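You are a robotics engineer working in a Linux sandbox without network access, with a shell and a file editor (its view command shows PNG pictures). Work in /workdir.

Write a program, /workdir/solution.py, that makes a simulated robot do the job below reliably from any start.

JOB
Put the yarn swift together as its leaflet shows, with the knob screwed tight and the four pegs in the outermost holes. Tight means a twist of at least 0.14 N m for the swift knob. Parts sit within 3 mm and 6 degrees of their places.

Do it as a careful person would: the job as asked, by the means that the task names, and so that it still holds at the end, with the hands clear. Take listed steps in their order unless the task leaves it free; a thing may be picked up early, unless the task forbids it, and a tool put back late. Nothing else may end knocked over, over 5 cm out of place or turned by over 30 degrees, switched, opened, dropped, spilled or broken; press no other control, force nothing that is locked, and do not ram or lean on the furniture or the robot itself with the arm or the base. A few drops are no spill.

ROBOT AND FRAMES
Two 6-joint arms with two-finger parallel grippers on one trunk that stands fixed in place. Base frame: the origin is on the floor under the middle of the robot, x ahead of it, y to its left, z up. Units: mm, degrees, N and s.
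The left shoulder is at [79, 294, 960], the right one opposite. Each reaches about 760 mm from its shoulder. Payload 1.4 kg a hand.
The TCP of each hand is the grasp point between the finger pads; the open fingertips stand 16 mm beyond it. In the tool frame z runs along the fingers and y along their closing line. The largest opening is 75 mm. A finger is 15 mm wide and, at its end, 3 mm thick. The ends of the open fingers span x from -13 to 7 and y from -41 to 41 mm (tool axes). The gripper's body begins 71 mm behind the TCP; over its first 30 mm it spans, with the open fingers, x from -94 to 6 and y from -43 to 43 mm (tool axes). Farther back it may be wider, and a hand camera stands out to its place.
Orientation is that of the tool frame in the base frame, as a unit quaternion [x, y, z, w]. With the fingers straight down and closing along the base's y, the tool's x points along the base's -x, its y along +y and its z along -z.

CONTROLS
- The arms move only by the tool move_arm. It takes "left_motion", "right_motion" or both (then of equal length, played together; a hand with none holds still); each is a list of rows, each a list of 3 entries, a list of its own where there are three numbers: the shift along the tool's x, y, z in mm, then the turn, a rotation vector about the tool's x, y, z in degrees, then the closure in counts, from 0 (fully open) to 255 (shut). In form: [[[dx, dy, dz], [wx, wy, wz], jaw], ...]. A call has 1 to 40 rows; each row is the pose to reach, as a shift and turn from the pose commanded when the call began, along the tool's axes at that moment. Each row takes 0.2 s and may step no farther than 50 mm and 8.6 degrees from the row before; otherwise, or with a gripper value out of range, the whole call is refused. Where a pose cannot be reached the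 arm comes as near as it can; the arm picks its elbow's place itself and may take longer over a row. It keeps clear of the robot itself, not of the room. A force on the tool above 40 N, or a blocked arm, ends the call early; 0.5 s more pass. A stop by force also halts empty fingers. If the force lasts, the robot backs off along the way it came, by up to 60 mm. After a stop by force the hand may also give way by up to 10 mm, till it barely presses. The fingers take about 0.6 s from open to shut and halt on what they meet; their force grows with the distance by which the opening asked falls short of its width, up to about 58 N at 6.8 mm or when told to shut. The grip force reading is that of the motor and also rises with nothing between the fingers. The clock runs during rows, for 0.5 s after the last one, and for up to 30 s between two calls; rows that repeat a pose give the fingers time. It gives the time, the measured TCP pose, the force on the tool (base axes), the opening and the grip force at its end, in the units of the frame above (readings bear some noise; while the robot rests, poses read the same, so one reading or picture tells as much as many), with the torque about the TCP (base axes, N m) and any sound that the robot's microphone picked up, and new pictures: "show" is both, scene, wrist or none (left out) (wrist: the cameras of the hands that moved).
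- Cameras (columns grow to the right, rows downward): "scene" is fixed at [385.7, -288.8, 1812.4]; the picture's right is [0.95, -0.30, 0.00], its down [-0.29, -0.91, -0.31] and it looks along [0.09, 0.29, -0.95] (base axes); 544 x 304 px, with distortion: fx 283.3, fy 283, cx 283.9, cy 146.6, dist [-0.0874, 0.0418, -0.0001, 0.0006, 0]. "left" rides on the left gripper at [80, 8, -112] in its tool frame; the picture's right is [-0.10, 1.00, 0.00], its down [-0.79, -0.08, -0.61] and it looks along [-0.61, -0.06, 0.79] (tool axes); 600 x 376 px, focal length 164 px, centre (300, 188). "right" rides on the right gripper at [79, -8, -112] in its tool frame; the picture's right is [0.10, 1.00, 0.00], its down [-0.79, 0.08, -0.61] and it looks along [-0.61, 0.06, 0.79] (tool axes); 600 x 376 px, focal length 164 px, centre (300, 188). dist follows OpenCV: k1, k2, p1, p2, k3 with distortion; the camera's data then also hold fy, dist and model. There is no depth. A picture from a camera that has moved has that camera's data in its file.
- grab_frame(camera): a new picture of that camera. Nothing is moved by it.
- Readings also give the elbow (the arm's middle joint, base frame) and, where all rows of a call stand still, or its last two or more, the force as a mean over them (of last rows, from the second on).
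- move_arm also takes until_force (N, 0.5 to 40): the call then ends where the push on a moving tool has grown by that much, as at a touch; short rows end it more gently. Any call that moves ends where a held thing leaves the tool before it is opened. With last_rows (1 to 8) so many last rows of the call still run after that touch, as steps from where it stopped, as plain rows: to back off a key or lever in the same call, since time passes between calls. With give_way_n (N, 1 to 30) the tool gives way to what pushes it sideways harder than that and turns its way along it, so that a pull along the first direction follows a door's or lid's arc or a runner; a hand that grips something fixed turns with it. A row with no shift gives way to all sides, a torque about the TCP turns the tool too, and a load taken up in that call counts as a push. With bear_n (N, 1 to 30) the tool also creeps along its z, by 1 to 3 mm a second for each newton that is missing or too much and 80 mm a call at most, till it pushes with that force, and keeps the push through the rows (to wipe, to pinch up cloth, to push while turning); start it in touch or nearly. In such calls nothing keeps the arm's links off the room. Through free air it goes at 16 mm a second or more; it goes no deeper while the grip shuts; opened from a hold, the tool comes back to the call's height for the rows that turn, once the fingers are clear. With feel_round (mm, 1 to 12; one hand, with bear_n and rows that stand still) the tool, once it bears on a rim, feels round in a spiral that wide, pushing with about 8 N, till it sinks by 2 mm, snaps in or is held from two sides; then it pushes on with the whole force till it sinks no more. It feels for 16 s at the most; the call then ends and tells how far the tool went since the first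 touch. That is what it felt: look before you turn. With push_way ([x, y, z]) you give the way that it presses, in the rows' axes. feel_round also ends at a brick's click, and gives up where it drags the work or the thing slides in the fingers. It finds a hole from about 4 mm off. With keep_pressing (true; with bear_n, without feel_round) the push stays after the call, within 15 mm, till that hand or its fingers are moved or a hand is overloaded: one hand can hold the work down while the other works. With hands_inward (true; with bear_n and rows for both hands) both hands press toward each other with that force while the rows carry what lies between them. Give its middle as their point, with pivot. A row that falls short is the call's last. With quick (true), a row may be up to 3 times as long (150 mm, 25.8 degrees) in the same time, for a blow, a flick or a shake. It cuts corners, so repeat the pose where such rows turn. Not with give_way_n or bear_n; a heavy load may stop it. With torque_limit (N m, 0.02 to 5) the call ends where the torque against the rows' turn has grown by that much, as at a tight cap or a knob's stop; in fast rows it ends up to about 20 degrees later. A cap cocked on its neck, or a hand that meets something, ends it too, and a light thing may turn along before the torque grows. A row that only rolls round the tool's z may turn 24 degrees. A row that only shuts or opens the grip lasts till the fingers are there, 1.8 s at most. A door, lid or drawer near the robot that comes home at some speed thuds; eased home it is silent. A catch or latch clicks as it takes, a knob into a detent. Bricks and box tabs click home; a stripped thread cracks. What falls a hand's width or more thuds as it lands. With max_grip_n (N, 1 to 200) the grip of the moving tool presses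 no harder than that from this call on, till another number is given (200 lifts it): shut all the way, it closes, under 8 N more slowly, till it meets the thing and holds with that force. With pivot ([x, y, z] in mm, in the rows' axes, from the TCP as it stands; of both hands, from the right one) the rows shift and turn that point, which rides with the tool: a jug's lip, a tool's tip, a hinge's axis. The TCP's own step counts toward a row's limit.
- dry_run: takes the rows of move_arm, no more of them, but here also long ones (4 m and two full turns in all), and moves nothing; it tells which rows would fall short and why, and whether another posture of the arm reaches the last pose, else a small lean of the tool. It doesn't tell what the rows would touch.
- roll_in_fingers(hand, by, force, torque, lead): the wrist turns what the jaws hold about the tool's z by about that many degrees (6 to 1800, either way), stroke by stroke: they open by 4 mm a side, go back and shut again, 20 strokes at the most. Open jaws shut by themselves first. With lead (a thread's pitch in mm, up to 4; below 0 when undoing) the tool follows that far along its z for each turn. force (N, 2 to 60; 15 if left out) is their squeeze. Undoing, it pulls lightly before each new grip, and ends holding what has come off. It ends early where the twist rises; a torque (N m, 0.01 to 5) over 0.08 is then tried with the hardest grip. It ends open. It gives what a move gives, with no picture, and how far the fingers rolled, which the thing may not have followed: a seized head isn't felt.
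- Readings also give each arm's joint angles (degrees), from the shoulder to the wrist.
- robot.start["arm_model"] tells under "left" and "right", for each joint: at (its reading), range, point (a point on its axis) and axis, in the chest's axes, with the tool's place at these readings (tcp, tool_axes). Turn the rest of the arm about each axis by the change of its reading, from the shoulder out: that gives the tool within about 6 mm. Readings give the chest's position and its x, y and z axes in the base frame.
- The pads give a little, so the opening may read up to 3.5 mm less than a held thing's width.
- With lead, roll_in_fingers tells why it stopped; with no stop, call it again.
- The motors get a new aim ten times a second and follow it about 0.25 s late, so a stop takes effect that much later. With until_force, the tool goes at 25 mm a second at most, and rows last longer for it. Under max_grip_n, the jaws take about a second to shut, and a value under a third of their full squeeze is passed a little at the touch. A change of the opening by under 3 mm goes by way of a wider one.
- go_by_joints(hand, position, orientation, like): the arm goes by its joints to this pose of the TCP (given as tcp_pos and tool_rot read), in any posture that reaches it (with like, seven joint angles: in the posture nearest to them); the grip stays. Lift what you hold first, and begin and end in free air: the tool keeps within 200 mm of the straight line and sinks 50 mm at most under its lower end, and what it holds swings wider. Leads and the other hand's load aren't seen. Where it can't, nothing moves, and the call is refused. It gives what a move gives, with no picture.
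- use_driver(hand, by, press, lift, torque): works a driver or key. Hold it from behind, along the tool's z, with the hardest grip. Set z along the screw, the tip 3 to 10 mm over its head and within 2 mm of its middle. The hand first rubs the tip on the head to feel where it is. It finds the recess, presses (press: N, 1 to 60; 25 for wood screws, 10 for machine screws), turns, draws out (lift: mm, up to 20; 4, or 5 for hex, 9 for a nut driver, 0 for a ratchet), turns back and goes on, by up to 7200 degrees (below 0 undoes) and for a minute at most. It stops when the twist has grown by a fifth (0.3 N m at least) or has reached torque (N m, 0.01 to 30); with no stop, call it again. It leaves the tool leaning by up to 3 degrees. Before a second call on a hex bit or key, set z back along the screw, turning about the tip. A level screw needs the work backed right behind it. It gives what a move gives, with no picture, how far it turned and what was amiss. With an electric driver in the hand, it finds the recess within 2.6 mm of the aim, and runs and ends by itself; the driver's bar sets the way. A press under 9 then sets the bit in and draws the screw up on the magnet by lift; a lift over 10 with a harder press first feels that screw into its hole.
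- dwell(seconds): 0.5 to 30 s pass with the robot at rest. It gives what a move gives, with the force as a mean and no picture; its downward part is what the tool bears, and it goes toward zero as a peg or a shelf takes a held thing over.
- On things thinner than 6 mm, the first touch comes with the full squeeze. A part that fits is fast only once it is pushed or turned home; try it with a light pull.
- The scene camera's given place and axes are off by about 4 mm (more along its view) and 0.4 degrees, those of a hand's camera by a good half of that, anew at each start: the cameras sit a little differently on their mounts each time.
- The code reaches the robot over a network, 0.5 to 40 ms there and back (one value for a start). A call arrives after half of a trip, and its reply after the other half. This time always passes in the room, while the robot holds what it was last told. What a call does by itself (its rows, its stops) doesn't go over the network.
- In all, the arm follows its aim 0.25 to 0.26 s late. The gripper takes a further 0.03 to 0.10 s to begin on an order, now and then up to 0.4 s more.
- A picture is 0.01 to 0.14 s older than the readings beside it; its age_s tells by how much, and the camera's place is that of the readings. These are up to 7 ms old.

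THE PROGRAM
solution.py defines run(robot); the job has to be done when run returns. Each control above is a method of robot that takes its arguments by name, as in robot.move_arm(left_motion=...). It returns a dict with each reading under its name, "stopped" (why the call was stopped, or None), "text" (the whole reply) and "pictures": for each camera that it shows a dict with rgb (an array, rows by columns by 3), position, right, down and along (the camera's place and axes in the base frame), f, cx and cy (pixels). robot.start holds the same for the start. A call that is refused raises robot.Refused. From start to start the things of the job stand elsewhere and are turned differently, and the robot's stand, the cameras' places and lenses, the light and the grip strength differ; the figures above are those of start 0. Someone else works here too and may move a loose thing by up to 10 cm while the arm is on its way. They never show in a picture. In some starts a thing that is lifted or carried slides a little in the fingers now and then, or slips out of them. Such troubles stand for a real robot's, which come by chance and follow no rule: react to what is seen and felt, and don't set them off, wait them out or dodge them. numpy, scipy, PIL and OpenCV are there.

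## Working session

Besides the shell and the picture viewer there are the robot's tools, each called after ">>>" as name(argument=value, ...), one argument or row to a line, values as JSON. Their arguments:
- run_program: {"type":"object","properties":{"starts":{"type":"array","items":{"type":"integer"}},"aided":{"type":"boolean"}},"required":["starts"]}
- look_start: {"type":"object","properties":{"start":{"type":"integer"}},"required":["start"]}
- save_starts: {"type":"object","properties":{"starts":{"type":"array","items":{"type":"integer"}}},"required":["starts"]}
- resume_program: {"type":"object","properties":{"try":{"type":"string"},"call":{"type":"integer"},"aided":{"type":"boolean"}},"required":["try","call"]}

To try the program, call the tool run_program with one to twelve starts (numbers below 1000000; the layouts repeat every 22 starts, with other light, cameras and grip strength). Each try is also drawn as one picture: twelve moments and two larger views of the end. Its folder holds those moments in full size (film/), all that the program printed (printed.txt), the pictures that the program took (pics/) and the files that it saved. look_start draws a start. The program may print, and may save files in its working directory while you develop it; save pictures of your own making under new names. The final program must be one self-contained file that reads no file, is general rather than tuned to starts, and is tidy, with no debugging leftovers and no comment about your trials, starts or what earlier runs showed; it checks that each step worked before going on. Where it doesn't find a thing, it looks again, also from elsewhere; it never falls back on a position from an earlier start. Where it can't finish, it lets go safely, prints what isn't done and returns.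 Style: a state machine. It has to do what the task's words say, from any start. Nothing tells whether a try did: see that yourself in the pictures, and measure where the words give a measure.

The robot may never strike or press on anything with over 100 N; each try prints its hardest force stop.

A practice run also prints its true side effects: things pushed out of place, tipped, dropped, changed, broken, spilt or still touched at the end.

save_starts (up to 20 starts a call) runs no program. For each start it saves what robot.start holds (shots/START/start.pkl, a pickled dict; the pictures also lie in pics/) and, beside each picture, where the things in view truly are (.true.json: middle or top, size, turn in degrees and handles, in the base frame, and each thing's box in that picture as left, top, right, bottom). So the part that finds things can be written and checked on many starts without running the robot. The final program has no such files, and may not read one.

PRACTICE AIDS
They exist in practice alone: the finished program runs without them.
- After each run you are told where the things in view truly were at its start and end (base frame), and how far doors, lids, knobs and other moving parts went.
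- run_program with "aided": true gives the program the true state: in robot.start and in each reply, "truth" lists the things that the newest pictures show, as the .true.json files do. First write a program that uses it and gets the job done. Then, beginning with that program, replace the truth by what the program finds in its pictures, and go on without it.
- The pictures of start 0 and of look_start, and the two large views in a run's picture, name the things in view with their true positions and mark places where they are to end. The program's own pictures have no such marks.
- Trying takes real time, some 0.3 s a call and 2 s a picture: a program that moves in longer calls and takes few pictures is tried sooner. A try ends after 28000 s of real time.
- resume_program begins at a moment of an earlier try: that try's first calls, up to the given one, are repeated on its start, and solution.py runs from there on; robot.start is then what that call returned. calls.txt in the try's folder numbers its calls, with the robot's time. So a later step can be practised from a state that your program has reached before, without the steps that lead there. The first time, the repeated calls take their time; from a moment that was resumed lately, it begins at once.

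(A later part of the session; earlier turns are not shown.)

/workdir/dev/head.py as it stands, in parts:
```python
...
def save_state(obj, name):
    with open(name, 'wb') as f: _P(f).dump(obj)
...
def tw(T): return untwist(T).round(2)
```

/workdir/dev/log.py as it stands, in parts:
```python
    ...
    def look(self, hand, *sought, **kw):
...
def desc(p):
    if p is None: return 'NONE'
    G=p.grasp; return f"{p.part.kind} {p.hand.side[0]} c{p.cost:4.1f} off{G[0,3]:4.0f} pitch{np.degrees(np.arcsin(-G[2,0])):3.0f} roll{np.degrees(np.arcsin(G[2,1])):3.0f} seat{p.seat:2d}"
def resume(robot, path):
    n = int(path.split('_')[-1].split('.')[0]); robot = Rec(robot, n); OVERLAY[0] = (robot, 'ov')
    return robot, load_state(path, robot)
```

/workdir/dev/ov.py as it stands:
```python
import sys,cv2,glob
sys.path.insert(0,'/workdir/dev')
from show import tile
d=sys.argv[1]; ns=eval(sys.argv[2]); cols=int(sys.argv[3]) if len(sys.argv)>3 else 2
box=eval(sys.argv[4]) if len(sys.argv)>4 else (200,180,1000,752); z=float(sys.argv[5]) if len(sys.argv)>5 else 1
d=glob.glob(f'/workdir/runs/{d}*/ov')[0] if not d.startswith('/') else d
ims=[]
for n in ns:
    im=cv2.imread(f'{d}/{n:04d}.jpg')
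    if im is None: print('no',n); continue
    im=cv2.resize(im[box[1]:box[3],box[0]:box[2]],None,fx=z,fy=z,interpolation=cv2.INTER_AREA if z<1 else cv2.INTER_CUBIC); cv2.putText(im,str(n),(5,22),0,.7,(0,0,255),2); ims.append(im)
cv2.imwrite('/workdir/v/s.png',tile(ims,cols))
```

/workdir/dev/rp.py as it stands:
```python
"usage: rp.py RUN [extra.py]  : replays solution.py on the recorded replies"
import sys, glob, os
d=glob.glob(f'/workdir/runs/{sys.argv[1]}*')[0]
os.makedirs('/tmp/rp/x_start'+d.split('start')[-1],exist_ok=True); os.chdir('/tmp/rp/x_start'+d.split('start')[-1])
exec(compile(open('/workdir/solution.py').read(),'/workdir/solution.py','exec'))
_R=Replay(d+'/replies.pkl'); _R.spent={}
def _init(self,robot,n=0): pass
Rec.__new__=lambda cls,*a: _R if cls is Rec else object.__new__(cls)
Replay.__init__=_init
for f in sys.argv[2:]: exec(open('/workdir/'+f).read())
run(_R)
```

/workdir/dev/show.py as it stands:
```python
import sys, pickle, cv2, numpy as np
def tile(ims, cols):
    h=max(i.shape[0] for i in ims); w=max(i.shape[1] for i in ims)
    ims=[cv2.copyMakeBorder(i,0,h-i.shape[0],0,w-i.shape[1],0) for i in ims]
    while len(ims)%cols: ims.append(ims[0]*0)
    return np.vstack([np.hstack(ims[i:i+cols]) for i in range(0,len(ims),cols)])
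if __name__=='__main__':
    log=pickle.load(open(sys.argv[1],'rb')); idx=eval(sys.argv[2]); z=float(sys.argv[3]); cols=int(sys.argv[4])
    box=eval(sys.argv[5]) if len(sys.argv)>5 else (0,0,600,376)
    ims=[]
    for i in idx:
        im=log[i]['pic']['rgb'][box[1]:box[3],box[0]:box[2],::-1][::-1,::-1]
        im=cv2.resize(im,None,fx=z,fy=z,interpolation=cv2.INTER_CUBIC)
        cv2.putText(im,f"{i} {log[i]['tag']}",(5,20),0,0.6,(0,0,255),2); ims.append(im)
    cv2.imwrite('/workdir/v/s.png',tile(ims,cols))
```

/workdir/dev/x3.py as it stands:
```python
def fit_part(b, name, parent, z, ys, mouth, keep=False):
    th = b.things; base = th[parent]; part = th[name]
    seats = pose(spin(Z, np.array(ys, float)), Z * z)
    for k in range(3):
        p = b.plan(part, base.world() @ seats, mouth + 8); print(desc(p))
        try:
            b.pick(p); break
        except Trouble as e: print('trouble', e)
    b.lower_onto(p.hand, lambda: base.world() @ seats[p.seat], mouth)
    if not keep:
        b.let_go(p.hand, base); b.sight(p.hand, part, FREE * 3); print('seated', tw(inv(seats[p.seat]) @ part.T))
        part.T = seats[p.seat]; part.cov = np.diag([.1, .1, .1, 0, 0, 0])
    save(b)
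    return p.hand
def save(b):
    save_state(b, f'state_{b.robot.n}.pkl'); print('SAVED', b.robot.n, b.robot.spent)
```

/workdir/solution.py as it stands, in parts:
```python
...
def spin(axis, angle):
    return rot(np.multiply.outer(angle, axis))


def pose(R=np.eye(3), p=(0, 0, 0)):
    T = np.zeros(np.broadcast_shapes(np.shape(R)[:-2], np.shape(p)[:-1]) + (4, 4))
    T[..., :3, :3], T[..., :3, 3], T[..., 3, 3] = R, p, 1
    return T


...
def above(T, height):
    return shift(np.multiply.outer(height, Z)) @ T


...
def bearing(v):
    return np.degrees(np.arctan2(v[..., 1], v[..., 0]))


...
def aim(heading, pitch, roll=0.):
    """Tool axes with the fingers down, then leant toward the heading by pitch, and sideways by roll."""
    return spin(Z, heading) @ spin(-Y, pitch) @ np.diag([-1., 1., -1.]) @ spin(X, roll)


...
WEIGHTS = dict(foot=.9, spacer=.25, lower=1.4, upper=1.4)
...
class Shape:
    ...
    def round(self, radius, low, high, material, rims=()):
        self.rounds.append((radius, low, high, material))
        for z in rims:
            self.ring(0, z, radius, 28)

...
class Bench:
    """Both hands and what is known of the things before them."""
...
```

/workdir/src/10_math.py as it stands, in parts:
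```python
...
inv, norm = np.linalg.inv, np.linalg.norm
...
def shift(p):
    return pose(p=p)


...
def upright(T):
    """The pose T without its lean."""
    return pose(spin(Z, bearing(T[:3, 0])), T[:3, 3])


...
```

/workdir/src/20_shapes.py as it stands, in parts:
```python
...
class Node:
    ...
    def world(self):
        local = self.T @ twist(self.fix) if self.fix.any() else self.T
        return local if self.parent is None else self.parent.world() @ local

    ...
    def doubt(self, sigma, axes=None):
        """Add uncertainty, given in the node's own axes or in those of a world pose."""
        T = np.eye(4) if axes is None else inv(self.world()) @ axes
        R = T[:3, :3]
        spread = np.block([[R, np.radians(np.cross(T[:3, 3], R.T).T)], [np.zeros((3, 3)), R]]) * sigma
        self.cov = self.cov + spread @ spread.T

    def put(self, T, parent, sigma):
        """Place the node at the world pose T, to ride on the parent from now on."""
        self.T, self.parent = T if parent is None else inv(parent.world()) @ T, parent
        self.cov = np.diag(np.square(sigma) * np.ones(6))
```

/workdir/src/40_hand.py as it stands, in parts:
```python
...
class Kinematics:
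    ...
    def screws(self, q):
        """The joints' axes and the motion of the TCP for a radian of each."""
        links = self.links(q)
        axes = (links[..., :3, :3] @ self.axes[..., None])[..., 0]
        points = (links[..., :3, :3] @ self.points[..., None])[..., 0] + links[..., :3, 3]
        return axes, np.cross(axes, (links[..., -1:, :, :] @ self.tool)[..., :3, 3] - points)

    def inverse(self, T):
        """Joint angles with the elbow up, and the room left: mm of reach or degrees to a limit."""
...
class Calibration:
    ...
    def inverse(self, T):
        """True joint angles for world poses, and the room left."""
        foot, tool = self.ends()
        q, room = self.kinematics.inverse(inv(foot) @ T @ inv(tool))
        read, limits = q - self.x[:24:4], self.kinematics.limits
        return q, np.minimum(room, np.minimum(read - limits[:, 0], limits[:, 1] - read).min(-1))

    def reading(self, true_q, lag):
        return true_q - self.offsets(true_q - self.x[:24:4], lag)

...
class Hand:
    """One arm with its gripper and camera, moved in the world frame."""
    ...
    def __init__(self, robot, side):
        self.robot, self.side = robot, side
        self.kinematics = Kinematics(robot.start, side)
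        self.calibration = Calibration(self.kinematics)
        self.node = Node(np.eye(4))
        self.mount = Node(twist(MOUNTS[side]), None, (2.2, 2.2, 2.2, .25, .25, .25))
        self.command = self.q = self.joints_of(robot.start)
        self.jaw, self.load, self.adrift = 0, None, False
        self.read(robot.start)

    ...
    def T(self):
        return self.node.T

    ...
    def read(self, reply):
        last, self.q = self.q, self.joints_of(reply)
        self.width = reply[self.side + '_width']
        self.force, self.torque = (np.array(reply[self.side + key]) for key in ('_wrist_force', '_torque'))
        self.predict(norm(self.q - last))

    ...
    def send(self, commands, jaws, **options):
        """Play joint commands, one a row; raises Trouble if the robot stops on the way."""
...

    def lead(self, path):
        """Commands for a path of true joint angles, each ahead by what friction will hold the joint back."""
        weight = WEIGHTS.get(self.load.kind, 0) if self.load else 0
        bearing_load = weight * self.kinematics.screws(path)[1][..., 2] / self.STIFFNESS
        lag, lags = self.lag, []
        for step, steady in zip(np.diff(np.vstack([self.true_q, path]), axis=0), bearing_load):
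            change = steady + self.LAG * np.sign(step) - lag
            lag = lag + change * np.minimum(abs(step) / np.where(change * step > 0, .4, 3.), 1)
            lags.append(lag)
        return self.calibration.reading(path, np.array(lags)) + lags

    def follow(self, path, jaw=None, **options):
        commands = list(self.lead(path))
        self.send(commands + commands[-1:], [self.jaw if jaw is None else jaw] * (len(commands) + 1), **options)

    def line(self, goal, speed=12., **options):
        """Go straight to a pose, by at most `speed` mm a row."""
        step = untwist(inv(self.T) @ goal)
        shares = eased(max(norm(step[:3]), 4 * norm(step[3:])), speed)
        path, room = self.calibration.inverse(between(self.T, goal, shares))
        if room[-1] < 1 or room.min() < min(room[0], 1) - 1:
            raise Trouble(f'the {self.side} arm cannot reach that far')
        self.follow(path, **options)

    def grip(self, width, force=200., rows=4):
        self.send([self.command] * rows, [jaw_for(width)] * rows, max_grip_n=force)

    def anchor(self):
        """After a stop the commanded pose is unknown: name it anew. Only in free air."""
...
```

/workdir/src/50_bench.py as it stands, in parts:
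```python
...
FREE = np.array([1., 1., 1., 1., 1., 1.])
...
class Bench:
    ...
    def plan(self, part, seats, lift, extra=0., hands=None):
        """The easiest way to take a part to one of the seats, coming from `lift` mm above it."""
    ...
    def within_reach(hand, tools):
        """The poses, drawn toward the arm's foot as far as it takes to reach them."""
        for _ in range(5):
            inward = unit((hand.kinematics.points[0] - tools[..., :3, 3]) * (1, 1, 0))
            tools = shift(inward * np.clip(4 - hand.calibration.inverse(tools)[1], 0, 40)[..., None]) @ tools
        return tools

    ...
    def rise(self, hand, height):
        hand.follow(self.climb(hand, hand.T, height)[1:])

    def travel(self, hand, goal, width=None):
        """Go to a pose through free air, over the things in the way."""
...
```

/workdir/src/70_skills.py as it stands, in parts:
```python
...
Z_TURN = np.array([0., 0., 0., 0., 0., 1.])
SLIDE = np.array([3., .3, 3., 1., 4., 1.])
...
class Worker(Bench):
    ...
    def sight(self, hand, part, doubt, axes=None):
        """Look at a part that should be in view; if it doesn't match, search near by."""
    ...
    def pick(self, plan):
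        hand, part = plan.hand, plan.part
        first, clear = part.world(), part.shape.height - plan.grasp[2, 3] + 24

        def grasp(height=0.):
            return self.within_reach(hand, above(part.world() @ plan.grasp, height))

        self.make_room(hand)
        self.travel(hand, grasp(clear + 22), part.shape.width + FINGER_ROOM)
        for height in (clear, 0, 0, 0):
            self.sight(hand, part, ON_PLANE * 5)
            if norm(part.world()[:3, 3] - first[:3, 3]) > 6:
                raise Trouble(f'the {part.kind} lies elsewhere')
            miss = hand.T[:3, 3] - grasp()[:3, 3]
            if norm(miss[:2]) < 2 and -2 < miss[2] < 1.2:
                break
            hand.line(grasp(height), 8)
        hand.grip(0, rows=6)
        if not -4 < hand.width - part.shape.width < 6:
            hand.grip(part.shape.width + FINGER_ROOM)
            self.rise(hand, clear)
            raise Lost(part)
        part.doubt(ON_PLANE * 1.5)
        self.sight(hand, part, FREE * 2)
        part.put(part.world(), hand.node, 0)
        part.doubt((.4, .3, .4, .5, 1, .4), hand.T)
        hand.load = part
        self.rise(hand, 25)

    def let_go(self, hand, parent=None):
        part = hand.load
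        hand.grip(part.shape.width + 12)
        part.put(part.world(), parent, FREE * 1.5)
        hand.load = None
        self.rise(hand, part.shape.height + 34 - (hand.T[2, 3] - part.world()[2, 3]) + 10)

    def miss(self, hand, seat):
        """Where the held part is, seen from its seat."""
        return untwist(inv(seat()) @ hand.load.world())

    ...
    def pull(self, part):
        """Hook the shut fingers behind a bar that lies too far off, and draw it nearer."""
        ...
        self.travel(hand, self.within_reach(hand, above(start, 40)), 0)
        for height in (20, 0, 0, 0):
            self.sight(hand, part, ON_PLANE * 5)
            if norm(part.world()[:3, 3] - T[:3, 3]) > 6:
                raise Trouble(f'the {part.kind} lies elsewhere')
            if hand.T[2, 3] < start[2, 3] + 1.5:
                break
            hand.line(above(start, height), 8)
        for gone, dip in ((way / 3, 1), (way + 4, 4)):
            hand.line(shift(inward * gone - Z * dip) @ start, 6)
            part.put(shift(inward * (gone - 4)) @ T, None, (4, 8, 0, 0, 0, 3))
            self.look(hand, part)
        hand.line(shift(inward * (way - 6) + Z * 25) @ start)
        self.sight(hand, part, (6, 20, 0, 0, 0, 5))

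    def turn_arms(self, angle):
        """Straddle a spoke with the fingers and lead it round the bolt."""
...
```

```bash
cd /workdir; python - <<'E'
import re
p='src/40_hand.py'; s=open(p).read()
old=s[s.index("    def lead(self, path):"):s.index("    def line(self, goal")]
new='''    def lead(self, path):
        """Commands for a path of true joint angles, each ahead by what friction will hold the joint back."""
        weight = WEIGHTS.get(self.load.kind, 0) if self.load else 0
        bearing_load = weight * self.kinematics.screws(path)[1][..., 2] / self.STIFFNESS
        lag, lags = self.lag - self.strain, []
        for step, steady in zip(np.diff(np.vstack([self.true_q, path]), axis=0), bearing_load):
            change = steady + self.LAG * np.sign(step) - lag
            lag = lag + change * np.minimum(abs(step) / np.where(change * step > 0, .4, 3.), 1)
            lags.append(lag)
        return self.calibration.reading(path, np.array(lags)) + lags

    def follow(self, path, jaw=None, push=(0, 0, 0), **options):
        """Go along a path of true joint angles, with the soft joints strained so as to push with a force (N)."""
        strain = push @ self.kinematics.screws(path)[1].swapaxes(-1, -2) / self.STIFFNESS
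        commands = list(self.lead(path) + strain)
        self.strain = strain[-1]
        self.send(commands + commands[-1:], [self.jaw if jaw is None else jaw] * (len(commands) + 1), **options)

'''
s=s.replace(old,new).replace("        self.jaw, self.load, self.adrift = 0, None, False\n","        self.jaw, self.load, self.adrift, self.strain = 0, None, False, np.zeros(6)\n")
open(p,'w').write(s)
E
cat >> dev/log.py <<'E'
Hand.strain = np.zeros(6)
E
cat > /tmp/t.py <<'E'
exec(open('/workdir/solution.py').read())
class R0: pass
r=R0(); r.start=pickle.load(open('shots/0/start.pkl','rb')); b=Bench(r); L,R=b.hands
# least lean for hook at far x
for x in (668,718):
  for y in (-57,-7,43):
    o=[]
    for rl in (-90,0,90):
      best=None
      for p in range(0,60):
        for hd in (-30,-15,0,15,30):
          Rm=aim(hd,p)@spin(Z,rl); T=pose(Rm,np.array([x+15*np.tan(np.radians(p+8)),y,750])-Rm@(2,0,16))
          rm=max(min(h.calibration.inverse(T)[1],h.calibration.inverse(above(T,22))[1]) for h in b.hands)
          if rm>6: best=(p,hd);break
        if best:break
      o.append(best)
    print(x,y,o)
for c in ((472,23),(472,-27),(472,73),(472,-127),(522,-27)):
  for z in (832,845,860):
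    print(c,z,[ [round(float(h.calibration.inverse(pose(aim(bearing(np.array(c)-h.kinematics.points[0][:2]),p),(*c,z)))[1])) for p in (0,5,10,20)] for h in b.hands])
print(L.kinematics.limits)
E
dev/mk dev/head.py; python /tmp/t.py
```

```text
668 -57 [(31, 30), (44, 15), (30, 0)]
668 -7 [(38, 30), (51, 15), (37, 0)]
668 43 [(32, 0), (46, -30), (33, -30)]
718 -57 [(47, 30), None, (47, 0)]
718 -7 [None, None, None]
718 43 [(50, 0), None, (50, -30)]
(472, 23) 832 [[-16, 4, 24, 47], [-43, -23, -2, 40]]
(472, 23) 845 [[-19, 1, 21, 45], [-45, -25, -5, 37]]
(472, 23) 860 [[-23, -3, 17, 42], [-49, -29, -9, 33]]
(472, -27) 832 [[-45, -25, -4, 38], [-14, 6, 27, 48]]
(472, -27) 845 [[-48, -28, -7, 35], [-17, 3, 23, 45]]
(472, -27) 860 [[-51, -31, -11, 30], [-21, -1, 19, 43]]
(472, 73) 832 [[9, 23, 33, 52], [-74, -54, -33, 9]]
(472, 73) 845 [[6, 20, 31, 50], [-77, -57, -36, 6]]
(472, 73) 860 [[2, 17, 28, 47], [-80, -60, -40, 2]]
(472, -127) 832 [[-111, -91, -70, -28], [19, 29, 38, 55]]
(472, -127) 845 [[-114, -93, -73, -31], [17, 27, 36, 53]]
(472, -127) 860 [[-117, -97, -76, -34], [14, 24, 33, 50]]
(522, -27) 832 [[-84, -64, -43, -1], [-55, -35, -15, 27]]
(522, -27) 845 [[-87, -67, -46, -4], [-58, -38, -18, 24]]
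(522, -27) 860 [[-90, -70, -50, -8], [-62, -42, -22, 20]]
[[-148.  173.]
 [ -88.  118.]
 [   2.  175.]
 [ -88.   88.]
 [   2.  178.]
 [-118.  118.]]
```

```bash
cd /workdir; python - <<'E'
p='src/70_skills.py'; s=open(p).read()
old=s[s.index("        for gone, dip in"):s.index("        hand.line(shift(inward * (way - 6)")]
new='''        for gone in np.linspace(0, way + 4, 4)[1:]:
            hand.line(shift(inward * gone - Z * 2) @ start, 6, push=inward * 2 - Z * 3)
            part.put(shift(inward * ((hand.T[:3, 3] - start[:3, 3]) @ inward - 5)) @ T, None, (4, 8, 0, 0, 0, 3))
            self.look(hand, part)
'''
s=s.replace(old,new)
s=s.replace("part.doubt((.4, .3, .4, .5, 1, .4), hand.T)","part.doubt((.4, .3, .4, .5, 1, .4), hand.T)\n        part.doubt((0, 0, 0, abs(np.degrees(plan.grasp[2, 1])) / 2, 0, 0), part.world() @ shift(Z * 9))")
open(p,'w').write(s)
E
cat > dev/x5.py <<'E'
def run(robot):
    robot, b = resume(robot, '/workdir/runs/012_start0/state_112.pkl')
    th = b.things; L, R = b.hands; part = th['upper']; lower = th['lower']
    b.pull(part); save(b)
    seats = pose(spin(Z, np.array([90., 270])))
    p = b.plan(part, lower.world() @ seats, 48); print(desc(p)); hand = p.hand
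    b.pick(p); seat = lambda: lower.world() @ seats[p.seat]
    tool = lambda z, yaw=0: above(seat() @ pose(spin(Z, yaw)), z) @ inv(part.T)
    b.travel(hand, b.within_reach(hand, tool(62)))
    for z in (48, 44, 43, 23):
        b.sight(hand, part, SLIDE, hand.T); print('      miss', b.miss(hand, seat))
        if norm(b.miss(hand, seat)[:2]) < 1.1 and b.miss(hand, seat)[2] < 49 and z > 40: continue
        hand.line(tool(z), 4)
    save(b)
    for yaw in (3, -1.5, 0):
        for z, push in ((22, 0), (2, 3), (0, 3)):
            lower.doubt(Z_TURN * 1); b.sight(hand, part, SLIDE, hand.T); print('      miss', b.miss(hand, seat), 'lower', bearing(lower.world()[:3, 0]).round(1))
            hand.line(tool(z, yaw), 4, push=-Z * push)
        lower.doubt(Z_TURN * 1); b.sight(hand, part, SLIDE, hand.T); print('  END', yaw, 'miss', b.miss(hand, seat), 'lower', bearing(lower.world()[:3, 0]).round(1))
    b.let_go(hand, lower); b.sight(hand, part, FREE * 3); print('seated', tw(inv(seats[p.seat]) @ part.T))
    part.T = seats[p.seat]; part.cov = np.diag([.1, .1, .1, 0, 0, 0]); save(b)
    fit_part(b, 'washer', 'base', 60, np.arange(0, 360, 15), 22)
    b.turn_arms(30); save(b)
E
dev/mk dev/head.py dev/log.py dev/x3.py dev/x5.py
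```

```text
(no output)
```

>>> resume_program(
  try="012_start0",
  call=112,
  aided=true,
)

```text
start 0: the program crashed; ended at 266 s after 77 calls; force stops 0; side effects: swift washer is still touched; picture: runs/015_start0/film.png
truly, at the start (base frame, mm): cross foot middle [373.0, -214.0, 759.0], turned 83.0 degrees; nylon spacer middle [526.0, -386.0, 757.0], turned -2.0 degrees; wooden washer middle [543.0, -237.0, 755.0], turned 76.0 degrees; swift arm middle [587.0, 53.0, 758.0], turned -90.0 degrees; swift arm middle [648.0, -7.0, 758.0], turned -90.0 degrees; skein peg middle [472.0, 353.0, 816.0], turned -90.0 degrees; skein peg middle [472.0, 303.0, 816.0], turned -90.0 degrees; skein peg middle [472.0, 253.0, 816.0], turned -90.0 degrees; skein peg middle [472.0, 203.0, 816.0], turned -90.0 degrees; swift knob middle [565.0, -291.0, 759.0], turned -40.0 degrees; swift base middle [472.0, 23.0, 790.0], turned -45.0 degrees; blue parts board middle [522.0, 23.0, 754.0], turned -90.0 degrees
truly, at the end (base frame, mm): cross foot middle [472.0, 23.0, 759.0], turned 45.0 degrees; nylon spacer middle [472.0, 23.0, 780.0], turned 88.0 degrees; wooden washer middle [475.0, 23.0, 835.0], turned 103.0 degrees; swift arm middle [472.0, 23.0, 800.0], turned -82.0 degrees; swift arm middle [472.0, 22.0, 800.0], turned 8.0 degrees; skein peg middle [472.0, 353.0, 816.0], turned -90.0 degrees; skein peg middle [472.0, 303.0, 816.0], turned -90.0 degrees; skein peg middle [472.0, 253.0, 816.0], turned -90.0 degrees; skein peg middle [472.0, 203.0, 816.0], turned -93.0 degrees; swift knob middle [565.0, -291.0, 759.0], turned -40.0 degrees; swift base middle [472.0, 23.0, 790.0], turned -45.0 degrees; blue parts board middle [522.0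, 23.0, 754.0], turned -90.0 degrees; yarn swift leaflet middle [857.0, 79.0, 873.0], turned -78.0 degrees
me': 30.151750326156616}
washer r c 0.7 off  -1 pitch 24 roll  0 seat10
 172 r pick       0.70 tcp[ 540.6 -234.2  809.5] F[ 0.3 -0.3  1.8] w43.7 washer 1.00/30 [ 543.5 -236.7  755. ] y76.0 t0.0 TRUE d[0.5 0.3 0. ] y76 t0
 174 r pick       0.77 tcp[ 539.3 -234.5  784.9] F[0.1 0.8 0.9] w43.7 washer 1.00/31 [ 543.6 -236.8  755. ] y76.0 t0.0 TRUE d[0.6 0.2 0. ] y76 t0
 176 r pick       0.79 tcp[ 541.  -238.   767.6] F[-1.   0.2  1.3] w43.7 washer 0.98/33 [ 543.6 -236.8  755. ] y76.0 t0.0 TRUE d[0.6 0.2 0. ] y76 t0
 178 r pick       0.77 tcp[ 541.2 -238.   766.2] F[-0.6  0.7  1.6] w25.8 washer 0.89/19 [ 544.3 -237.6  755. ] y76.0 t0.0 TRUE d[0.3 0.4 0. ] y75 t0
 181 r lower_onto 0.91 tcp[469.   20.2 868.3] F[-2.5 -2.8 -1.1] w25.8 washer 0.62/14 [471.6  22.1 857.2] y105.0 t0.1 TRUE d[ 0.6  1.1 -0.8] y104 t0 miss[-0.6  1.2 42.2 -0.  -0.1  0.9]
 181 r lower_onto 0.89 tcp[468.8  20.2 868.3] F[-2.5 -2.8 -1.1] w25.8 washer 0.62/14 [471.2  21.8 857.8] y105.0 t1.1 TRUE d[ 0.2  0.8 -0.2] y104 t0 miss[-0.6  1.9 42.8 -1.  -0.4  1. ]
 183 r lower_onto 0.88 tcp[468.3  21.7 853.4] F[-3.7 -3.9 -0.7] w25.8 washer 0.79/17 [470.1  22.8 843.2] y104.3 t0.4 TRUE d[0.1 0.8 0.2] y103 t1 miss[ 0.5  2.8 28.2 -0.3  0.2  0.4]
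 185 r lower_onto 0.88 tcp[469.4  22.8 850.8] F[-4.5 -2.7 -0.7] w25.8 washer 0.77/17 [470.8  23.8 840.8] y104.0 t0.2 TRUE d[-0.2  0.8  0.8] y103 t2 miss[ 1.2  2.  25.8  0.1  0.2  0.1]
 187 r lower_onto 0.89 tcp[470.8  21.9 848.1] F[-3.8 -2.9 -0.9] w25.8 washer 0.77/19 [472.   22.6 838.3] y103.7 t0.5 TRUE d[-1.   0.6  1.3] y103 t2 miss[-0.2  1.  23.3  0.4  0.3 -0.1]
 189 r lower_onto 0.89 tcp[472.7  22.5 846.2] F[1.5 2.6 6. ] w25.8 washer 0.78/19 [473.7  23.3 836.6] y103.7 t0.5 TRUE d[-1.3  0.3  1.6] y103 t1 miss[ 0.2 -1.  21.6 -0.  -0.5 -0.1]
Traceback (most recent call last):
  File "solution.py", line 1292, in run
    fit_part(b, 'washer', 'base', 60, np.arange(0, 360, 15), 22)
    ~~~~~~~~^^^^^^^^^^^^^^^^^^^^^^^^^^^^^^^^^^^^^^^^^^^^^^^^^^^^
  File "solution.py", line 1263, in fit_part
    b.lower_onto(p.hand, lambda: base.world() @ seats[p.seat], mouth)
    ~~~~~~~~~~~~^^^^^^^^^^^^^^^^^^^^^^^^^^^^^^^^^^^^^^^^^^^^^^^^^^^^^
  File "solution.py", line 1044, in lower_onto
    raise Trouble(f'the {part.kind} sticks')
<run_path>.Trouble: the washer sticks
```

```bash
cd /workdir; head -45 runs/015_start0/printed.txt | cut -c1-200; python dev/ov.py 015 "[181,183,185,189]" 2 "(450,330,750,560)" 2
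```

```text
 114 l pull       0.92 tcp[673.5  -1.4 806.9] F[ 1.1 -1.3  0.8] w0.0 upper 0.99/101 [647.9  -6.9 758. ] y-89.9 t0.0 TRUE d[-0.1  0.1  0. ] y-90 t180
 116 l pull       0.88 tcp[675.1  -1.7 785. ] F[-4.4  2.4  1.1] w0.0 upper 0.93/91 [647.9  -6.9 758. ] y-90.0 t0.0 TRUE d[-0.1  0.1  0. ] y-90 t180
 118 l pull       0.89 tcp[676.2  -1.7 765. ] F[ 1.2 -0.7  1. ] w0.0 upper 0.90/71 [647.9  -6.8 758. ] y-90.0 t0.0 TRUE d[-0.1  0.2  0. ] y-90 t180
 120 l pull       0.90 tcp[661.3  -1.4 764.6] F[ 8.  -1.4  1.3] w0.0 upper 0.95/61 [634.8  -6.7 758. ] y-90.0 t0.0 TRUE d[-0.2 -0.7  0. ] y-90 t180
 122 l pull       0.85 tcp[637.3  -2.2 766.1] F[ 6.4 -0.3  0.6] w0.0 upper 0.91/71 [612.5  -7.4 758. ] y-90.1 t0.0 TRUE d[ 0.5 -0.4  0. ] y-90 t180
 124 l pull       0.72 tcp[613.5  -2.9 767.6] F[ 5.9 -1.9  0.6] w0.0 upper 0.96/74 [590.8  -8.  758. ] y-90.5 t0.0 TRUE d[-0.2 -1.   0. ] y-90 t180
 126 l pull       0.76 tcp[611.8  -5.3 783.6] F[ 0.2 -0.4 -1.7] w0.0 upper 0.97/89 [590.6  -7.7 758. ] y-90.5 t0.0 TRUE d[ 0.6 -0.7  0. ] y-90 t180
SAVED 126 {'move_arm': 54.3721718788147, 'grab_frame': 7.419848680496216}
upper l c 3.7 off -39 pitch 40 roll  6 seat 0
 129 l pick       0.67 tcp[588.2  32.9 802.4] F[ 4.2 -2.4 -0.2] w45.2 upper 0.10/92 [590.5  -7.6 758. ] y-90.5 t0.0 TRUE d[ 2.5 -0.6  0. ] y-90 t180
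 129 l pick       0.86 tcp[588.3  32.9 802.4] F[ 4.2 -2.4 -0.2] w45.2 upper 0.91/90 [587.8  -6.6 758. ] y-90.4 t0.0 TRUE d[-0.2  0.4  0. ] y-90 t180
 131 l pick       0.86 tcp[586.6  33.4 786.6] F[ 7.6 -2.3 -0.6] w45.2 upper 0.93/84 [587.8  -6.7 758. ] y-90.4 t0.0 TRUE d[-0.2  0.3  0. ] y-90 t180
 133 l pick       0.88 tcp[586.6  33.6 769.7] F[-1.5  1.1  0.5] w45.2 upper 0.87/75 [587.8  -6.7 758. ] y-90.4 t0.0 TRUE d[-0.2  0.3  0. ] y-90 t180
 135 l pick       0.84 tcp[587.1  33.2 770. ] F[2.1 0.  1.9] w30.0 upper 0.85/62 [587.6  -7.6 758. ] y-90.4 t0.0 TRUE d[-0.4 -0.6  0. ] y-90 t179
 138 l run        0.91 tcp[430.3   8.8 873.9] F[-0.3  0.   0.2] w29.6 upper 0.80/52 [469.3  20.1 861.5] y14.8 t0.6 TRUE d[0.3 0.1 0.5] y15 t177 miss[-2.8 -2.1 61.4  0.2  0.6 -0.2]
      miss [-2.85 -2.07 61.35  0.16  0.59 -0.22]
 140 l run        0.89 tcp[429.6  10.6 858.3] F[-0.7  0.3 -0.5] w29.6 upper 0.80/49 [468.7  21.9 846.1] y14.8 t0.2 TRUE d[0.7 0.9 0.1] y15 t177 miss[-2.9 -0.5 46.  -0.1  0.2 -0.2]
      miss [-2.85 -0.54 46.03 -0.08  0.22 -0.16]
 142 l run        0.89 tcp[430.9  11.4 855.3] F[-1.2  1.1 -1.2] w29.6 upper 0.80/51 [470.   22.8 843.2] y14.9 t0.2 TRUE d[-0.   0.8  0.2] y15 t177 miss[-1.3 -0.1 43.1  0.2  0.1 -0.1]
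      miss [-1.32 -0.09 43.07  0.2   0.1  -0.07]
 144 l run        0.89 tcp[431.7  12.5 855.2] F[-0.6  0.4  0.3] w29.6 upper 0.80/52 [470.7  24.  843. ] y14.9 t0.4 TRUE d[-0.3  1.   0. ] y15 t177 miss[-0.2  0.8 43.   0.3  0.1 -0. ]
      miss [-0.22  0.77 42.96  0.35  0.13 -0.01]
SAVED 145 {'move_arm': 129.07514691352844, 'grab_frame': 16.143352270126343}
 146 l run        0.86 tcp[431.6  13.7 835.5] F[-0.4 -0.4 -0.2] w29.6 upper 0.79/53 [470.7  25.1 823.4] y15.0 t0.1 TRUE d[-0.3  1.1  0.4] y15 t177 miss[ 0.   1.8 23.3  0.1  0.   0. ]
      miss [ 0.03  1.83 23.29  0.14  0.04  0.02] lower -75.0
 148 l run        0.86 tcp[433.   12.2 834.2] F[-2.4  3.3 -1.1] w29.6 upper 0.80/54 [471.4  25.6 822. ] y18.0 t0.2 TRUE d[0.4 0.6 0. ] y18 t177 miss[ 0.8  2.1 22.   0.1  0.1  3.1]
      miss [ 0.75  2.06 21.95  0.09  0.13  3.05] lower -75.1
 150 l run        0.72 tcp[433.4  10.  820.7] F[-3.   0.6  5.2] w29.6 upper 0.85/60 [472.   23.7 809.3] y18.1 t1.0 TRUE d[-0.   0.7  0.3] y18 t177 miss[ 0.9  0.2  9.2  0.4 -1.   6.8]
      miss [ 0.9   0.18  9.25  0.41 -0.96  6.78] lower -78.6
 152 l run        0.71 tcp[433.4  11.8 820.4] F[ 0.  -3.3  5.3] w29.6 upper 0.85/61 [472.8  23.2 809.3] y14.9 t1.4 TRUE d[-0.2  1.2  0.3] y15 t177 miss[ 1.4 -0.4  9.3  0.1 -1.4  5.3]
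  END 3 miss [ 1.42 -0.36  9.28  0.12 -1.4   5.27] lower -80.4
 153 l run        0.73 tcp[433.4  11.8 820.5] F[ 0.  -3.3  5.3] w29.6 upper 0.86/61 [472.8  23.2 809.4] y14.9 t1.4 TRUE d[-0.2  1.2  0.4] y15 t177 miss[ 1.1 -0.3  9.3  0.2 -1.4  5.4]
      miss [ 1.13 -0.29  9.33  0.17 -1.37  5.38] lower -80.5
 155 l run        0.85 tcp[431.4  16.7 829.4] F[ 1.6 -2.1 -2. ] w29.6 upper 0.80/57 [471.5  23.3 816.9] y8.0 t0.5 TRUE d[ 0.5  0.3 -0.1] y8 t177 miss[-0.4 -0.1 16.9 -0.1  0.5 -1.2]
      miss [-0.43 -0.11 16.86 -0.08  0.53 -1.16] lower -80.8
 157 l run        0.76 tcp[433.   17.  820.8] F[-3.2  0.9  5.2] w29.6 upper 0.82/61 [473.2  23.3 808.6] y7.7 t0.4 TRUE d[ 0.2  1.3 -0.4] y8 t178 miss[ 1.2 -0.5  8.5 -0.4  0.1  0.8]
      miss [ 1.16 -0.52  8.5  -0.37  0.13  0.75] lower -83.0
 159 l run        0.75 tcp[432.6  18.7 819.1] F[-2.1 -2.4  9.5] w29.6 upper 0.84/61 [473.2  23.6 807.5] y5.4 t1.3 TRUE d[ 0.2  0.6 -0.5] y5 t176 miss[ 1.2  0.   7.4  1.1 -0.8 -3.2]
  END -1.5 miss [ 1.18  0.02  7.45  1.05 -0.76 -3.25] lower -81.3
 160 l run        0.75 tcp[432.6  18.6 819.1] F[-2.1 -2.4  9.5] w29.6 upper 0.84/61 [473.2  23.6 807.5] y5.4 t1.3 TRUE d[ 0.2  0.6 -0.5] y5 t176 miss[ 1.1 -0.   7.5  1.1 -0.8 -3.3]
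      miss [ 1.13 -0.01  7.46  1.07 -0.77 -3.27] lower -81.3
 162 l run        0.85 tcp[431.2  16.9 828. ] F[-0.4  1.8 -2.8] w29.6 upper 0.79/59 [471.1  23.6 815.2] y8.2 t1.0 TRUE d[0.1 0.6 0.2] y8 t177 miss[-1.   0.1 15.1  0.1  1.   0.3]
      miss [-0.98  0.08 15.11  0.06  1.    0.35] lower -82.1
 164 l run        0.80 tcp[432.   17.4 820. ] F[-0.7 -0.3  3.9] w29.6 upper 0.85/60 [472.2  24.  808. ] y8.1 t0.3 TRUE d[0.2 1.  0. ] y8 t177 miss[ 0.5  0.3  8.   0.  -0.3 -0.7]
      miss [ 0.49  0.34  8.    0.03 -0.27 -0.75] lower -81.2
```

View /workdir/v/s.png

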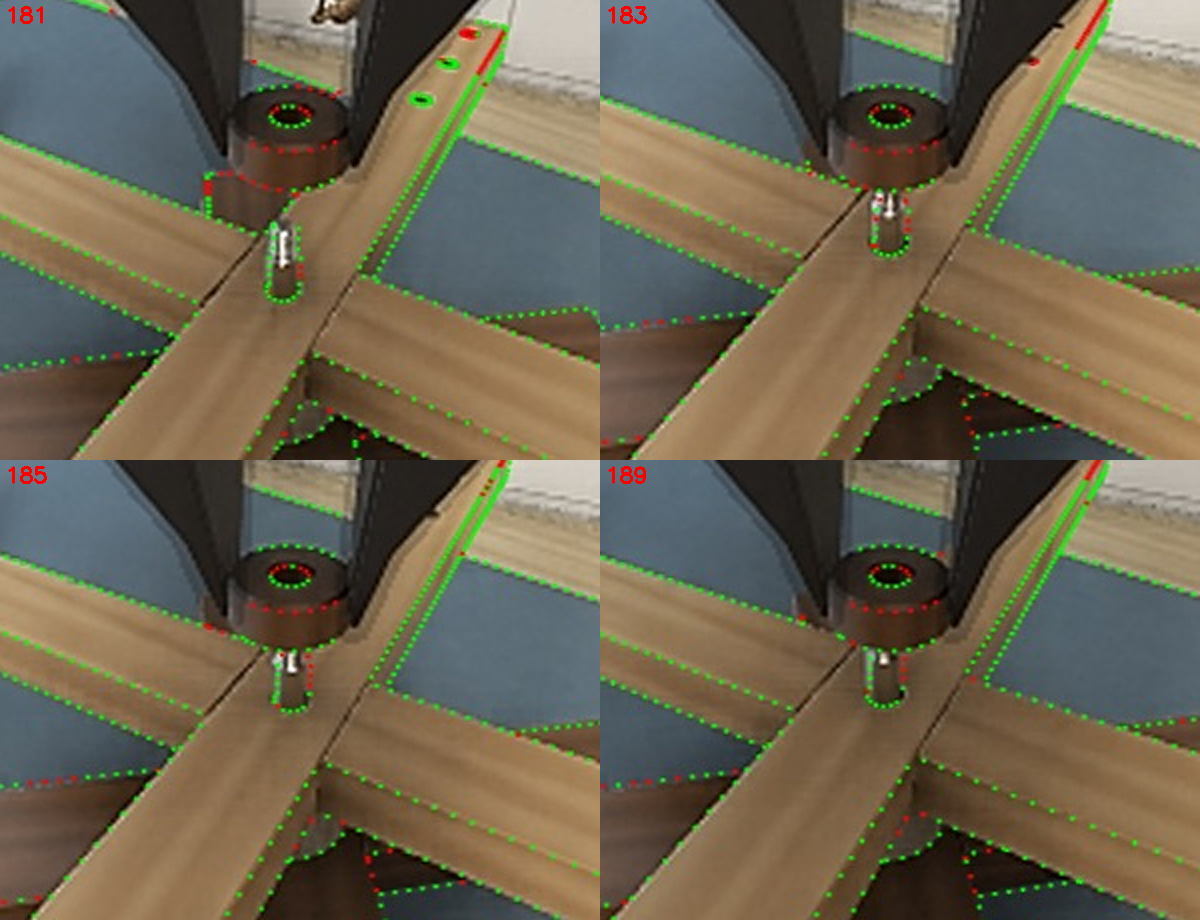

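```bash
cd /workdir; cat > dev/p_save.py <<'E'
_run = run
def run(robot):
    try: _run(robot)
    except (Trouble, SystemExit) as e:
        tb = e.__traceback__
        while tb.tb_next and 'b' not in tb.tb_frame.f_locals: tb = tb.tb_next
        b = tb.tb_frame.f_locals['b']; print('stopped', e, robot.n)
        save_state(b, f'{d}/state_{robot.n}.pkl')
E
cat dev/p0.py; sed -i 's/def _init(self,robot,n=0): pass/def _init(self,robot,n=0): pass/' dev/rp.py; python dev/rp.py 015 dev/p_save.py | tail -3 | cut -c1-200; ls runs/015_start0; grep -n "seated\|SAVED" runs/015_start0/printed.txt
```

```text
_R.n=112
 187 r lower_onto 0.89 tcp[470.8  21.9 848.1] F[-3.8 -2.9 -0.9] w25.8 washer 0.77/19 [472.   22.6 838.3] y103.7 t0.5 TRUE d[-1.   0.6  1.3] y103 t2 miss[-0.2  1.  23.3  0.4  0.3 -0.1]
 189 r lower_onto 0.89 tcp[472.7  22.5 846.2] F[1.5 2.6 6. ] w25.8 washer 0.78/19 [473.7  23.3 836.6] y103.7 t0.5 TRUE d[-1.3  0.3  1.6] y103 t1 miss[ 0.2 -1.  21.6 -0.  -0.5 -0.1]
stopped the washer sticks 189
calls.txt
film
film.png
ov
pics
printed.txt
replies.pkl
solution.py
state_126.pkl
state_145.pkl
state_169.pkl
state_189.pkl
8:SAVED 126 {'move_arm': 54.3721718788147, 'grab_frame': 7.419848680496216}
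23:SAVED 145 {'move_arm': 129.07514691352844, 'grab_frame': 16.143352270126343}
50:seated [-0.59 -0.37  0.59  0.9  -0.05 -1.84]
51:SAVED 169 {'move_arm': 240.9242262840271, 'grab_frame': 30.151750326156616}
```

```bash
cd /workdir; cat > dev/x6.py <<'E'
def run(robot):
    robot, b = resume(robot, '/workdir/runs/015_start0/state_189.pkl')
    th = b.things; L, R = b.hands; part = th['washer']; base = th['base']; hand = R; mouth = 22
    S = upright(part.world()); S[:3, 3] = base.world()[:3, 3] + Z * 60; S = inv(base.world()) @ S
    seat = lambda: base.world() @ S
    tool = lambda z, d=(0, 0, 0): shift(d) @ above(seat(), z) @ inv(part.T)
    def height(): return b.miss(hand, seat)[2]
    for d in ((2.5, 0, 0), (0, 2.5, 0), (-2.5, 0, 0), (0, -3.5, 0)):
        hand.line(tool(mouth + 10, d), 4); b.sight(hand, part, SLIDE, hand.T)
        hand.line(tool(mouth + 4, d), 4); b.sight(hand, part, SLIDE, hand.T)
        hand.line(tool(mouth - 6, d), 3); print('   touch', b.miss(hand, seat)[:3], hand.force); b.sight(hand, part, SLIDE, hand.T)
        for r0, r1 in ((1, 2), (2, 3.2), (3.2, 4.5)):
            if height() < mouth - 4.5: break
            a = np.arange(1, 13) / 12
            offs = spin(Z, a * 360)[:, :, 0] * (r0 + (r1 - r0) * a)[:, None]
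            hand.follow(hand.calibration.inverse(shift(offs) @ tool(mouth - 3, d))[0], push=-Z * 2.5)
            print('   circle', r1, b.miss(hand, seat)[:3], hand.force, [t['centre'] for t in robot.last['truth'] if 'washer' in t['name']])
        b.sight(hand, part, SLIDE, hand.T); print('END', d, b.miss(hand, seat))
    hand.line(tool(mouth + 10, (3, 0, 0)), 4); hand.line(tool(mouth + 1, (3, 0, 0)), 4); b.sight(hand, part, SLIDE, hand.T); save(b)
    print('lag', hand.lag)
    r = robot.move_arm(right_motion=[[[0, 0, 0], [0, 0, 0], 255]] * 3, bear_n=4, feel_round=5, push_way=list(hand.T[:3, :3].T @ -Z)); print(r['text'])
    hand.read(r); print('lag', hand.lag); b.sight(hand, part, SLIDE, hand.T)
    hand.grip(40); part.put(part.world(), base, FREE * 2); hand.load = None; b.rise(hand, 40); print('lag', hand.lag, hand.q)
    t = robot.last['t']; hand.anchor(); print('lag', hand.lag, hand.q, robot.last['t'] - t, robot.last['text'])
    part.T = S; th['lower'].doubt(Z_TURN * 2); b.sight(hand, part, FREE * 3)
    b.turn_arms(45 - bearing(th['upper'].world()[:3, 0])); save(b)
    p = b.plan(th['knob'], base.world() @ pose(spin(Z, np.arange(0, 360, 15.)), Z * 72), 20); print(desc(p)); b.pick(p); save(b)
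E
dev/mk dev/head.py dev/log.py dev/x3.py dev/x6.py
```

```text
(no output)
```

>>> resume_program(
  try="015_start0",
  call=189,
  aided=true,
)

```text
start 0: the program crashed; ended at 306 s after 28 calls; force stops 0; side effects: swift washer is still touched; picture: runs/016_start0/film.png
truly, at the start (base frame, mm): cross foot middle [373.0, -214.0, 759.0], turned 83.0 degrees; nylon spacer middle [526.0, -386.0, 757.0], turned -2.0 degrees; wooden washer middle [543.0, -237.0, 755.0], turned 76.0 degrees; swift arm middle [587.0, 53.0, 758.0], turned -90.0 degrees; swift arm middle [648.0, -7.0, 758.0], turned -90.0 degrees; skein peg middle [472.0, 353.0, 816.0], turned -90.0 degrees; skein peg middle [472.0, 303.0, 816.0], turned -90.0 degrees; skein peg middle [472.0, 253.0, 816.0], turned -90.0 degrees; skein peg middle [472.0, 203.0, 816.0], turned -90.0 degrees; swift knob middle [565.0, -291.0, 759.0], turned -40.0 degrees; swift base middle [472.0, 23.0, 790.0], turned -45.0 degrees; blue parts board middle [522.0, 23.0, 754.0], turned -90.0 degrees
truly, at the end (base frame, mm): cross foot middle [472.0, 23.0, 759.0], turned 45.0 degrees; nylon spacer middle [472.0, 23.0, 780.0], turned 88.0 degrees; wooden washer middle [472.0, 22.0, 821.0], turned 102.0 degrees; swift arm middle [473.0, 23.0, 800.0], turned -82.0 degrees; swift arm middle [472.0, 23.0, 800.0], turned 8.0 degrees; skein peg middle [472.0, 353.0, 816.0], turned -90.0 degrees; skein peg middle [472.0, 303.0, 816.0], turned -90.0 degrees; skein peg middle [472.0, 253.0, 816.0], turned -90.0 degrees; skein peg middle [472.0, 203.0, 816.0], turned -93.0 degrees; swift knob middle [565.0, -291.0, 759.0], turned -40.0 degrees; swift base middle [472.0, 23.0, 790.0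], turned -45.0 degrees; blue parts board middle [522.0, 23.0, 754.0], turned -90.0 degrees; yarn swift leaflet middle [857.0, 79.0, 873.0], turned -78.0 degrees
4 839.3] y103.8 t1.1 TRUE d[-2.1 -0.6  1.3] y103 t2 miss[ 2.   2.5 24.3  1.   0.4  0.1]
 203 r run        0.89 tcp[472.6  26.6 850.1] F[4.9 3.3 0.3] w25.8 washer 0.79/18 [473.   26.9 841. ] y103.7 t0.1 TRUE d[-2.  -0.1  2. ] y103 t1 miss[ 3.8 -1.4 26.  -0.1 -0.  -0. ]
   touch [ 2.22 -2.01 23.46] [2.6 2.6 0.9]
 205 r run        0.89 tcp[472.5  26.1 847.7] F[2.6 2.6 0.9] w25.8 washer 0.80/17 [473.   26.4 838.7] y103.6 t0.5 TRUE d[-2.  -0.6  1.7] y103 t0 miss[ 3.6 -1.3 23.7 -0.5 -0.2 -0. ]
   circle 2 [ 4.44 -1.57 23.37] [-4.5 -3.6  3.7] [[475.0, 27.0, 837.0]]
   circle 3.2 [ 4.56 -1.85 23.34] [-5.5 -4.5  3.3] [[476.0, 27.0, 837.0]]
   circle 4.5 [ 4.13 -2.38 23.38] [-4.7 -3.6  4.2] [[476.0, 27.0, 837.0]]
 209 r run        0.90 tcp[473.4  26.5 847.5] F[-4.7 -3.6  4.2] w25.8 washer 0.81/17 [473.6  26.7 838.6] y103.8 t0.7 TRUE d[-2.4 -0.3  1.6] y103 t1 miss[ 3.7 -1.9 23.6  0.3 -0.7  0.1]
END (0, 2.5, 0) [ 3.74 -1.85 23.58  0.32 -0.66  0.06]
 211 r run        0.90 tcp[471.   22.5 847.5] F[ 1.5  1.7 -0.2] w25.8 washer 0.83/19 [471.1  22.6 838.6] y103.6 t0.7 TRUE d[-1.9 -0.4  1.6] y102 t1 miss[ 0.4  1.5 23.6  0.7  0.  -0.1]
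 213 r run        0.90 tcp[472.1  21.8 851. ] F[ 3.7  3.2 -0.1] w25.8 washer 0.84/17 [472.3  21.9 842.1] y103.7 t0.2 TRUE d[-2.7 -1.1  2.1] y102 t0 miss[-0.6  0.4 27.1 -0.2  0.1 -0. ]
   touch [ 1.03  2.11 20.39] [2.3 1.8 0.1]
 215 r run        0.90 tcp[470.4  22.8 844.5] F[2.3 1.8 0.1] w25.8 washer 0.85/17 [470.6  22.9 835.7] y103.8 t0.3 TRUE d[-2.4 -1.1  1.7] y103 t0 miss[ 0.7  1.7 20.7 -0.3  0.   0.1]
   circle 2 [-0.69  2.9   7.97] [-3.4 -3.  -0.6] [[472.0, 22.0, 821.0]]
 217 r run        0.87 tcp[469.2  21.6 831.6] F[-3.4 -3.  -0.6] w25.8 washer 0.41/16 [469.3  21.6 822.7] y103.7 t0.6 TRUE d[-2.7 -0.4  1.7] y102 t1 miss[-0.2  3.4  7.7  0.6  0.3 -0.1]
 217 r run        0.87 tcp[469.2  21.6 831.5] F[-3.4 -3.  -0.6] w25.8 washer 0.41/17 [467.1  20.4 819.7] y103.7 t1.0 TRUE d[-4.9 -1.6 -1.3] y102 t1 miss[-0.8  5.8  4.7  0.9  0.3 -0.1]
Traceback (most recent call last):
  File "solution.py", line 1288, in run
    b.sight(hand, part, SLIDE, hand.T); print('END', d, b.miss(hand, seat))
    ~~~~~~~^^^^^^^^^^^^^^^^^^^^^^^^^^^
  File "solution.py", line 981, in sight
    raise Lost(part)
<run_path>.Lost: the washer is not where it was
```

```bash
cd /workdir; head -22 runs/016_start0/printed.txt | cut -c1-200; python dev/ov.py 016 "[191,203,215,217]" 2 "(520,360,680,500)" 3.7
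```

```text
 191 r run        0.89 tcp[471.3  20.9 849.3] F[-3.8 -2.8 -0.2] w25.8 washer 0.82/19 [472.   21.4 839.8] y103.7 t1.1 TRUE d[-1.   0.4  0.8] y102 t2 miss[-1.4  1.3 24.8  1.1  0.1 -0.1]
 193 r run        0.89 tcp[474.9  20.5 848.5] F[1.2 1.8 0.2] w25.8 washer 0.82/18 [475.6  20.9 839.2] y103.3 t0.4 TRUE d[-1.4 -0.1  1.2] y102 t1 miss[-2.5 -2.3 24.2  0.2  0.3 -0.4]
   touch [-1.26 -2.56 23.16] [0.4 0.5 4.3]
 195 r run        0.91 tcp[475.6  21.3 847.7] F[0.4 0.5 4.3] w25.8 washer 0.83/18 [476.4  21.7 838.4] y103.5 t0.4 TRUE d[-1.6 -0.3  1.4] y102 t0 miss[-2.  -3.4 23.4 -0.4  0.  -0.2]
   circle 2 [-2.28 -3.69 23.19] [-3.4 -2.2  3.7] [[478.0, 22.0, 837.0]]
   circle 3.2 [-2.76 -4.08 23.22] [-5.  -3.2  3.9] [[478.0, 22.0, 837.0]]
   circle 4.5 [-1.05 -4.45 23.34] [-4.5 -3.8  3.8] [[478.0, 23.0, 837.0]]
 199 r run        0.89 tcp[475.8  22.5 847.5] F[-4.5 -3.8  3.8] w25.8 washer 0.82/18 [476.3  22.8 838.3] y103.9 t0.2 TRUE d[-1.7 -0.2  1.3] y103 t1 miss[-0.8 -3.4 23.3  0.2 -0.1  0.2]
END (2.5, 0, 0) [-0.85 -3.45 23.3   0.23 -0.07  0.17]
 201 r run        0.89 tcp[469.6  24.2 848.4] F[ 0.7  1.2 -1.8] w25.8 washer 0.84/19 [469.9  24.4 839.3] y103.8 t1.1 TRUE d[-2.1 -0.6  1.3] y103 t2 miss[ 2.   2.5 24.3  1.   0.4  0.1]
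 203 r run        0.89 tcp[472.6  26.6 850.1] F[4.9 3.3 0.3] w25.8 washer 0.79/18 [473.   26.9 841. ] y103.7 t0.1 TRUE d[-2.  -0.1  2. ] y103 t1 miss[ 3.8 -1.4 26.  -0.1 -0.  -0. ]
   touch [ 2.22 -2.01 23.46] [2.6 2.6 0.9]
 205 r run        0.89 tcp[472.5  26.1 847.7] F[2.6 2.6 0.9] w25.8 washer 0.80/17 [473.   26.4 838.7] y103.6 t0.5 TRUE d[-2.  -0.6  1.7] y103 t0 miss[ 3.6 -1.3 23.7 -0.5 -0.2 -0. ]
   circle 2 [ 4.44 -1.57 23.37] [-4.5 -3.6  3.7] [[475.0, 27.0, 837.0]]
   circle 3.2 [ 4.56 -1.85 23.34] [-5.5 -4.5  3.3] [[476.0, 27.0, 837.0]]
   circle 4.5 [ 4.13 -2.38 23.38] [-4.7 -3.6  4.2] [[476.0, 27.0, 837.0]]
 209 r run        0.90 tcp[473.4  26.5 847.5] F[-4.7 -3.6  4.2] w25.8 washer 0.81/17 [473.6  26.7 838.6] y103.8 t0.7 TRUE d[-2.4 -0.3  1.6] y103 t1 miss[ 3.7 -1.9 23.6  0.3 -0.7  0.1]
END (0, 2.5, 0) [ 3.74 -1.85 23.58  0.32 -0.66  0.06]
 211 r run        0.90 tcp[471.   22.5 847.5] F[ 1.5  1.7 -0.2] w25.8 washer 0.83/19 [471.1  22.6 838.6] y103.6 t0.7 TRUE d[-1.9 -0.4  1.6] y102 t1 miss[ 0.4  1.5 23.6  0.7  0.  -0.1]
 213 r run        0.90 tcp[472.1  21.8 851. ] F[ 3.7  3.2 -0.1] w25.8 washer 0.84/17 [472.3  21.9 842.1] y103.7 t0.2 TRUE d[-2.7 -1.1  2.1] y102 t0 miss[-0.6  0.4 27.1 -0.2  0.1 -0. ]
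   touch [ 1.03  2.11 20.39] [2.3 1.8 0.1]
 215 r run        0.90 tcp[470.4  22.8 844.5] F[2.3 1.8 0.1] w25.8 washer 0.85/17 [470.6  22.9 835.7] y103.8 t0.3 TRUE d[-2.4 -1.1  1.7] y103 t0 miss[ 0.7  1.7 20.7 -0.3  0.   0.1]
```

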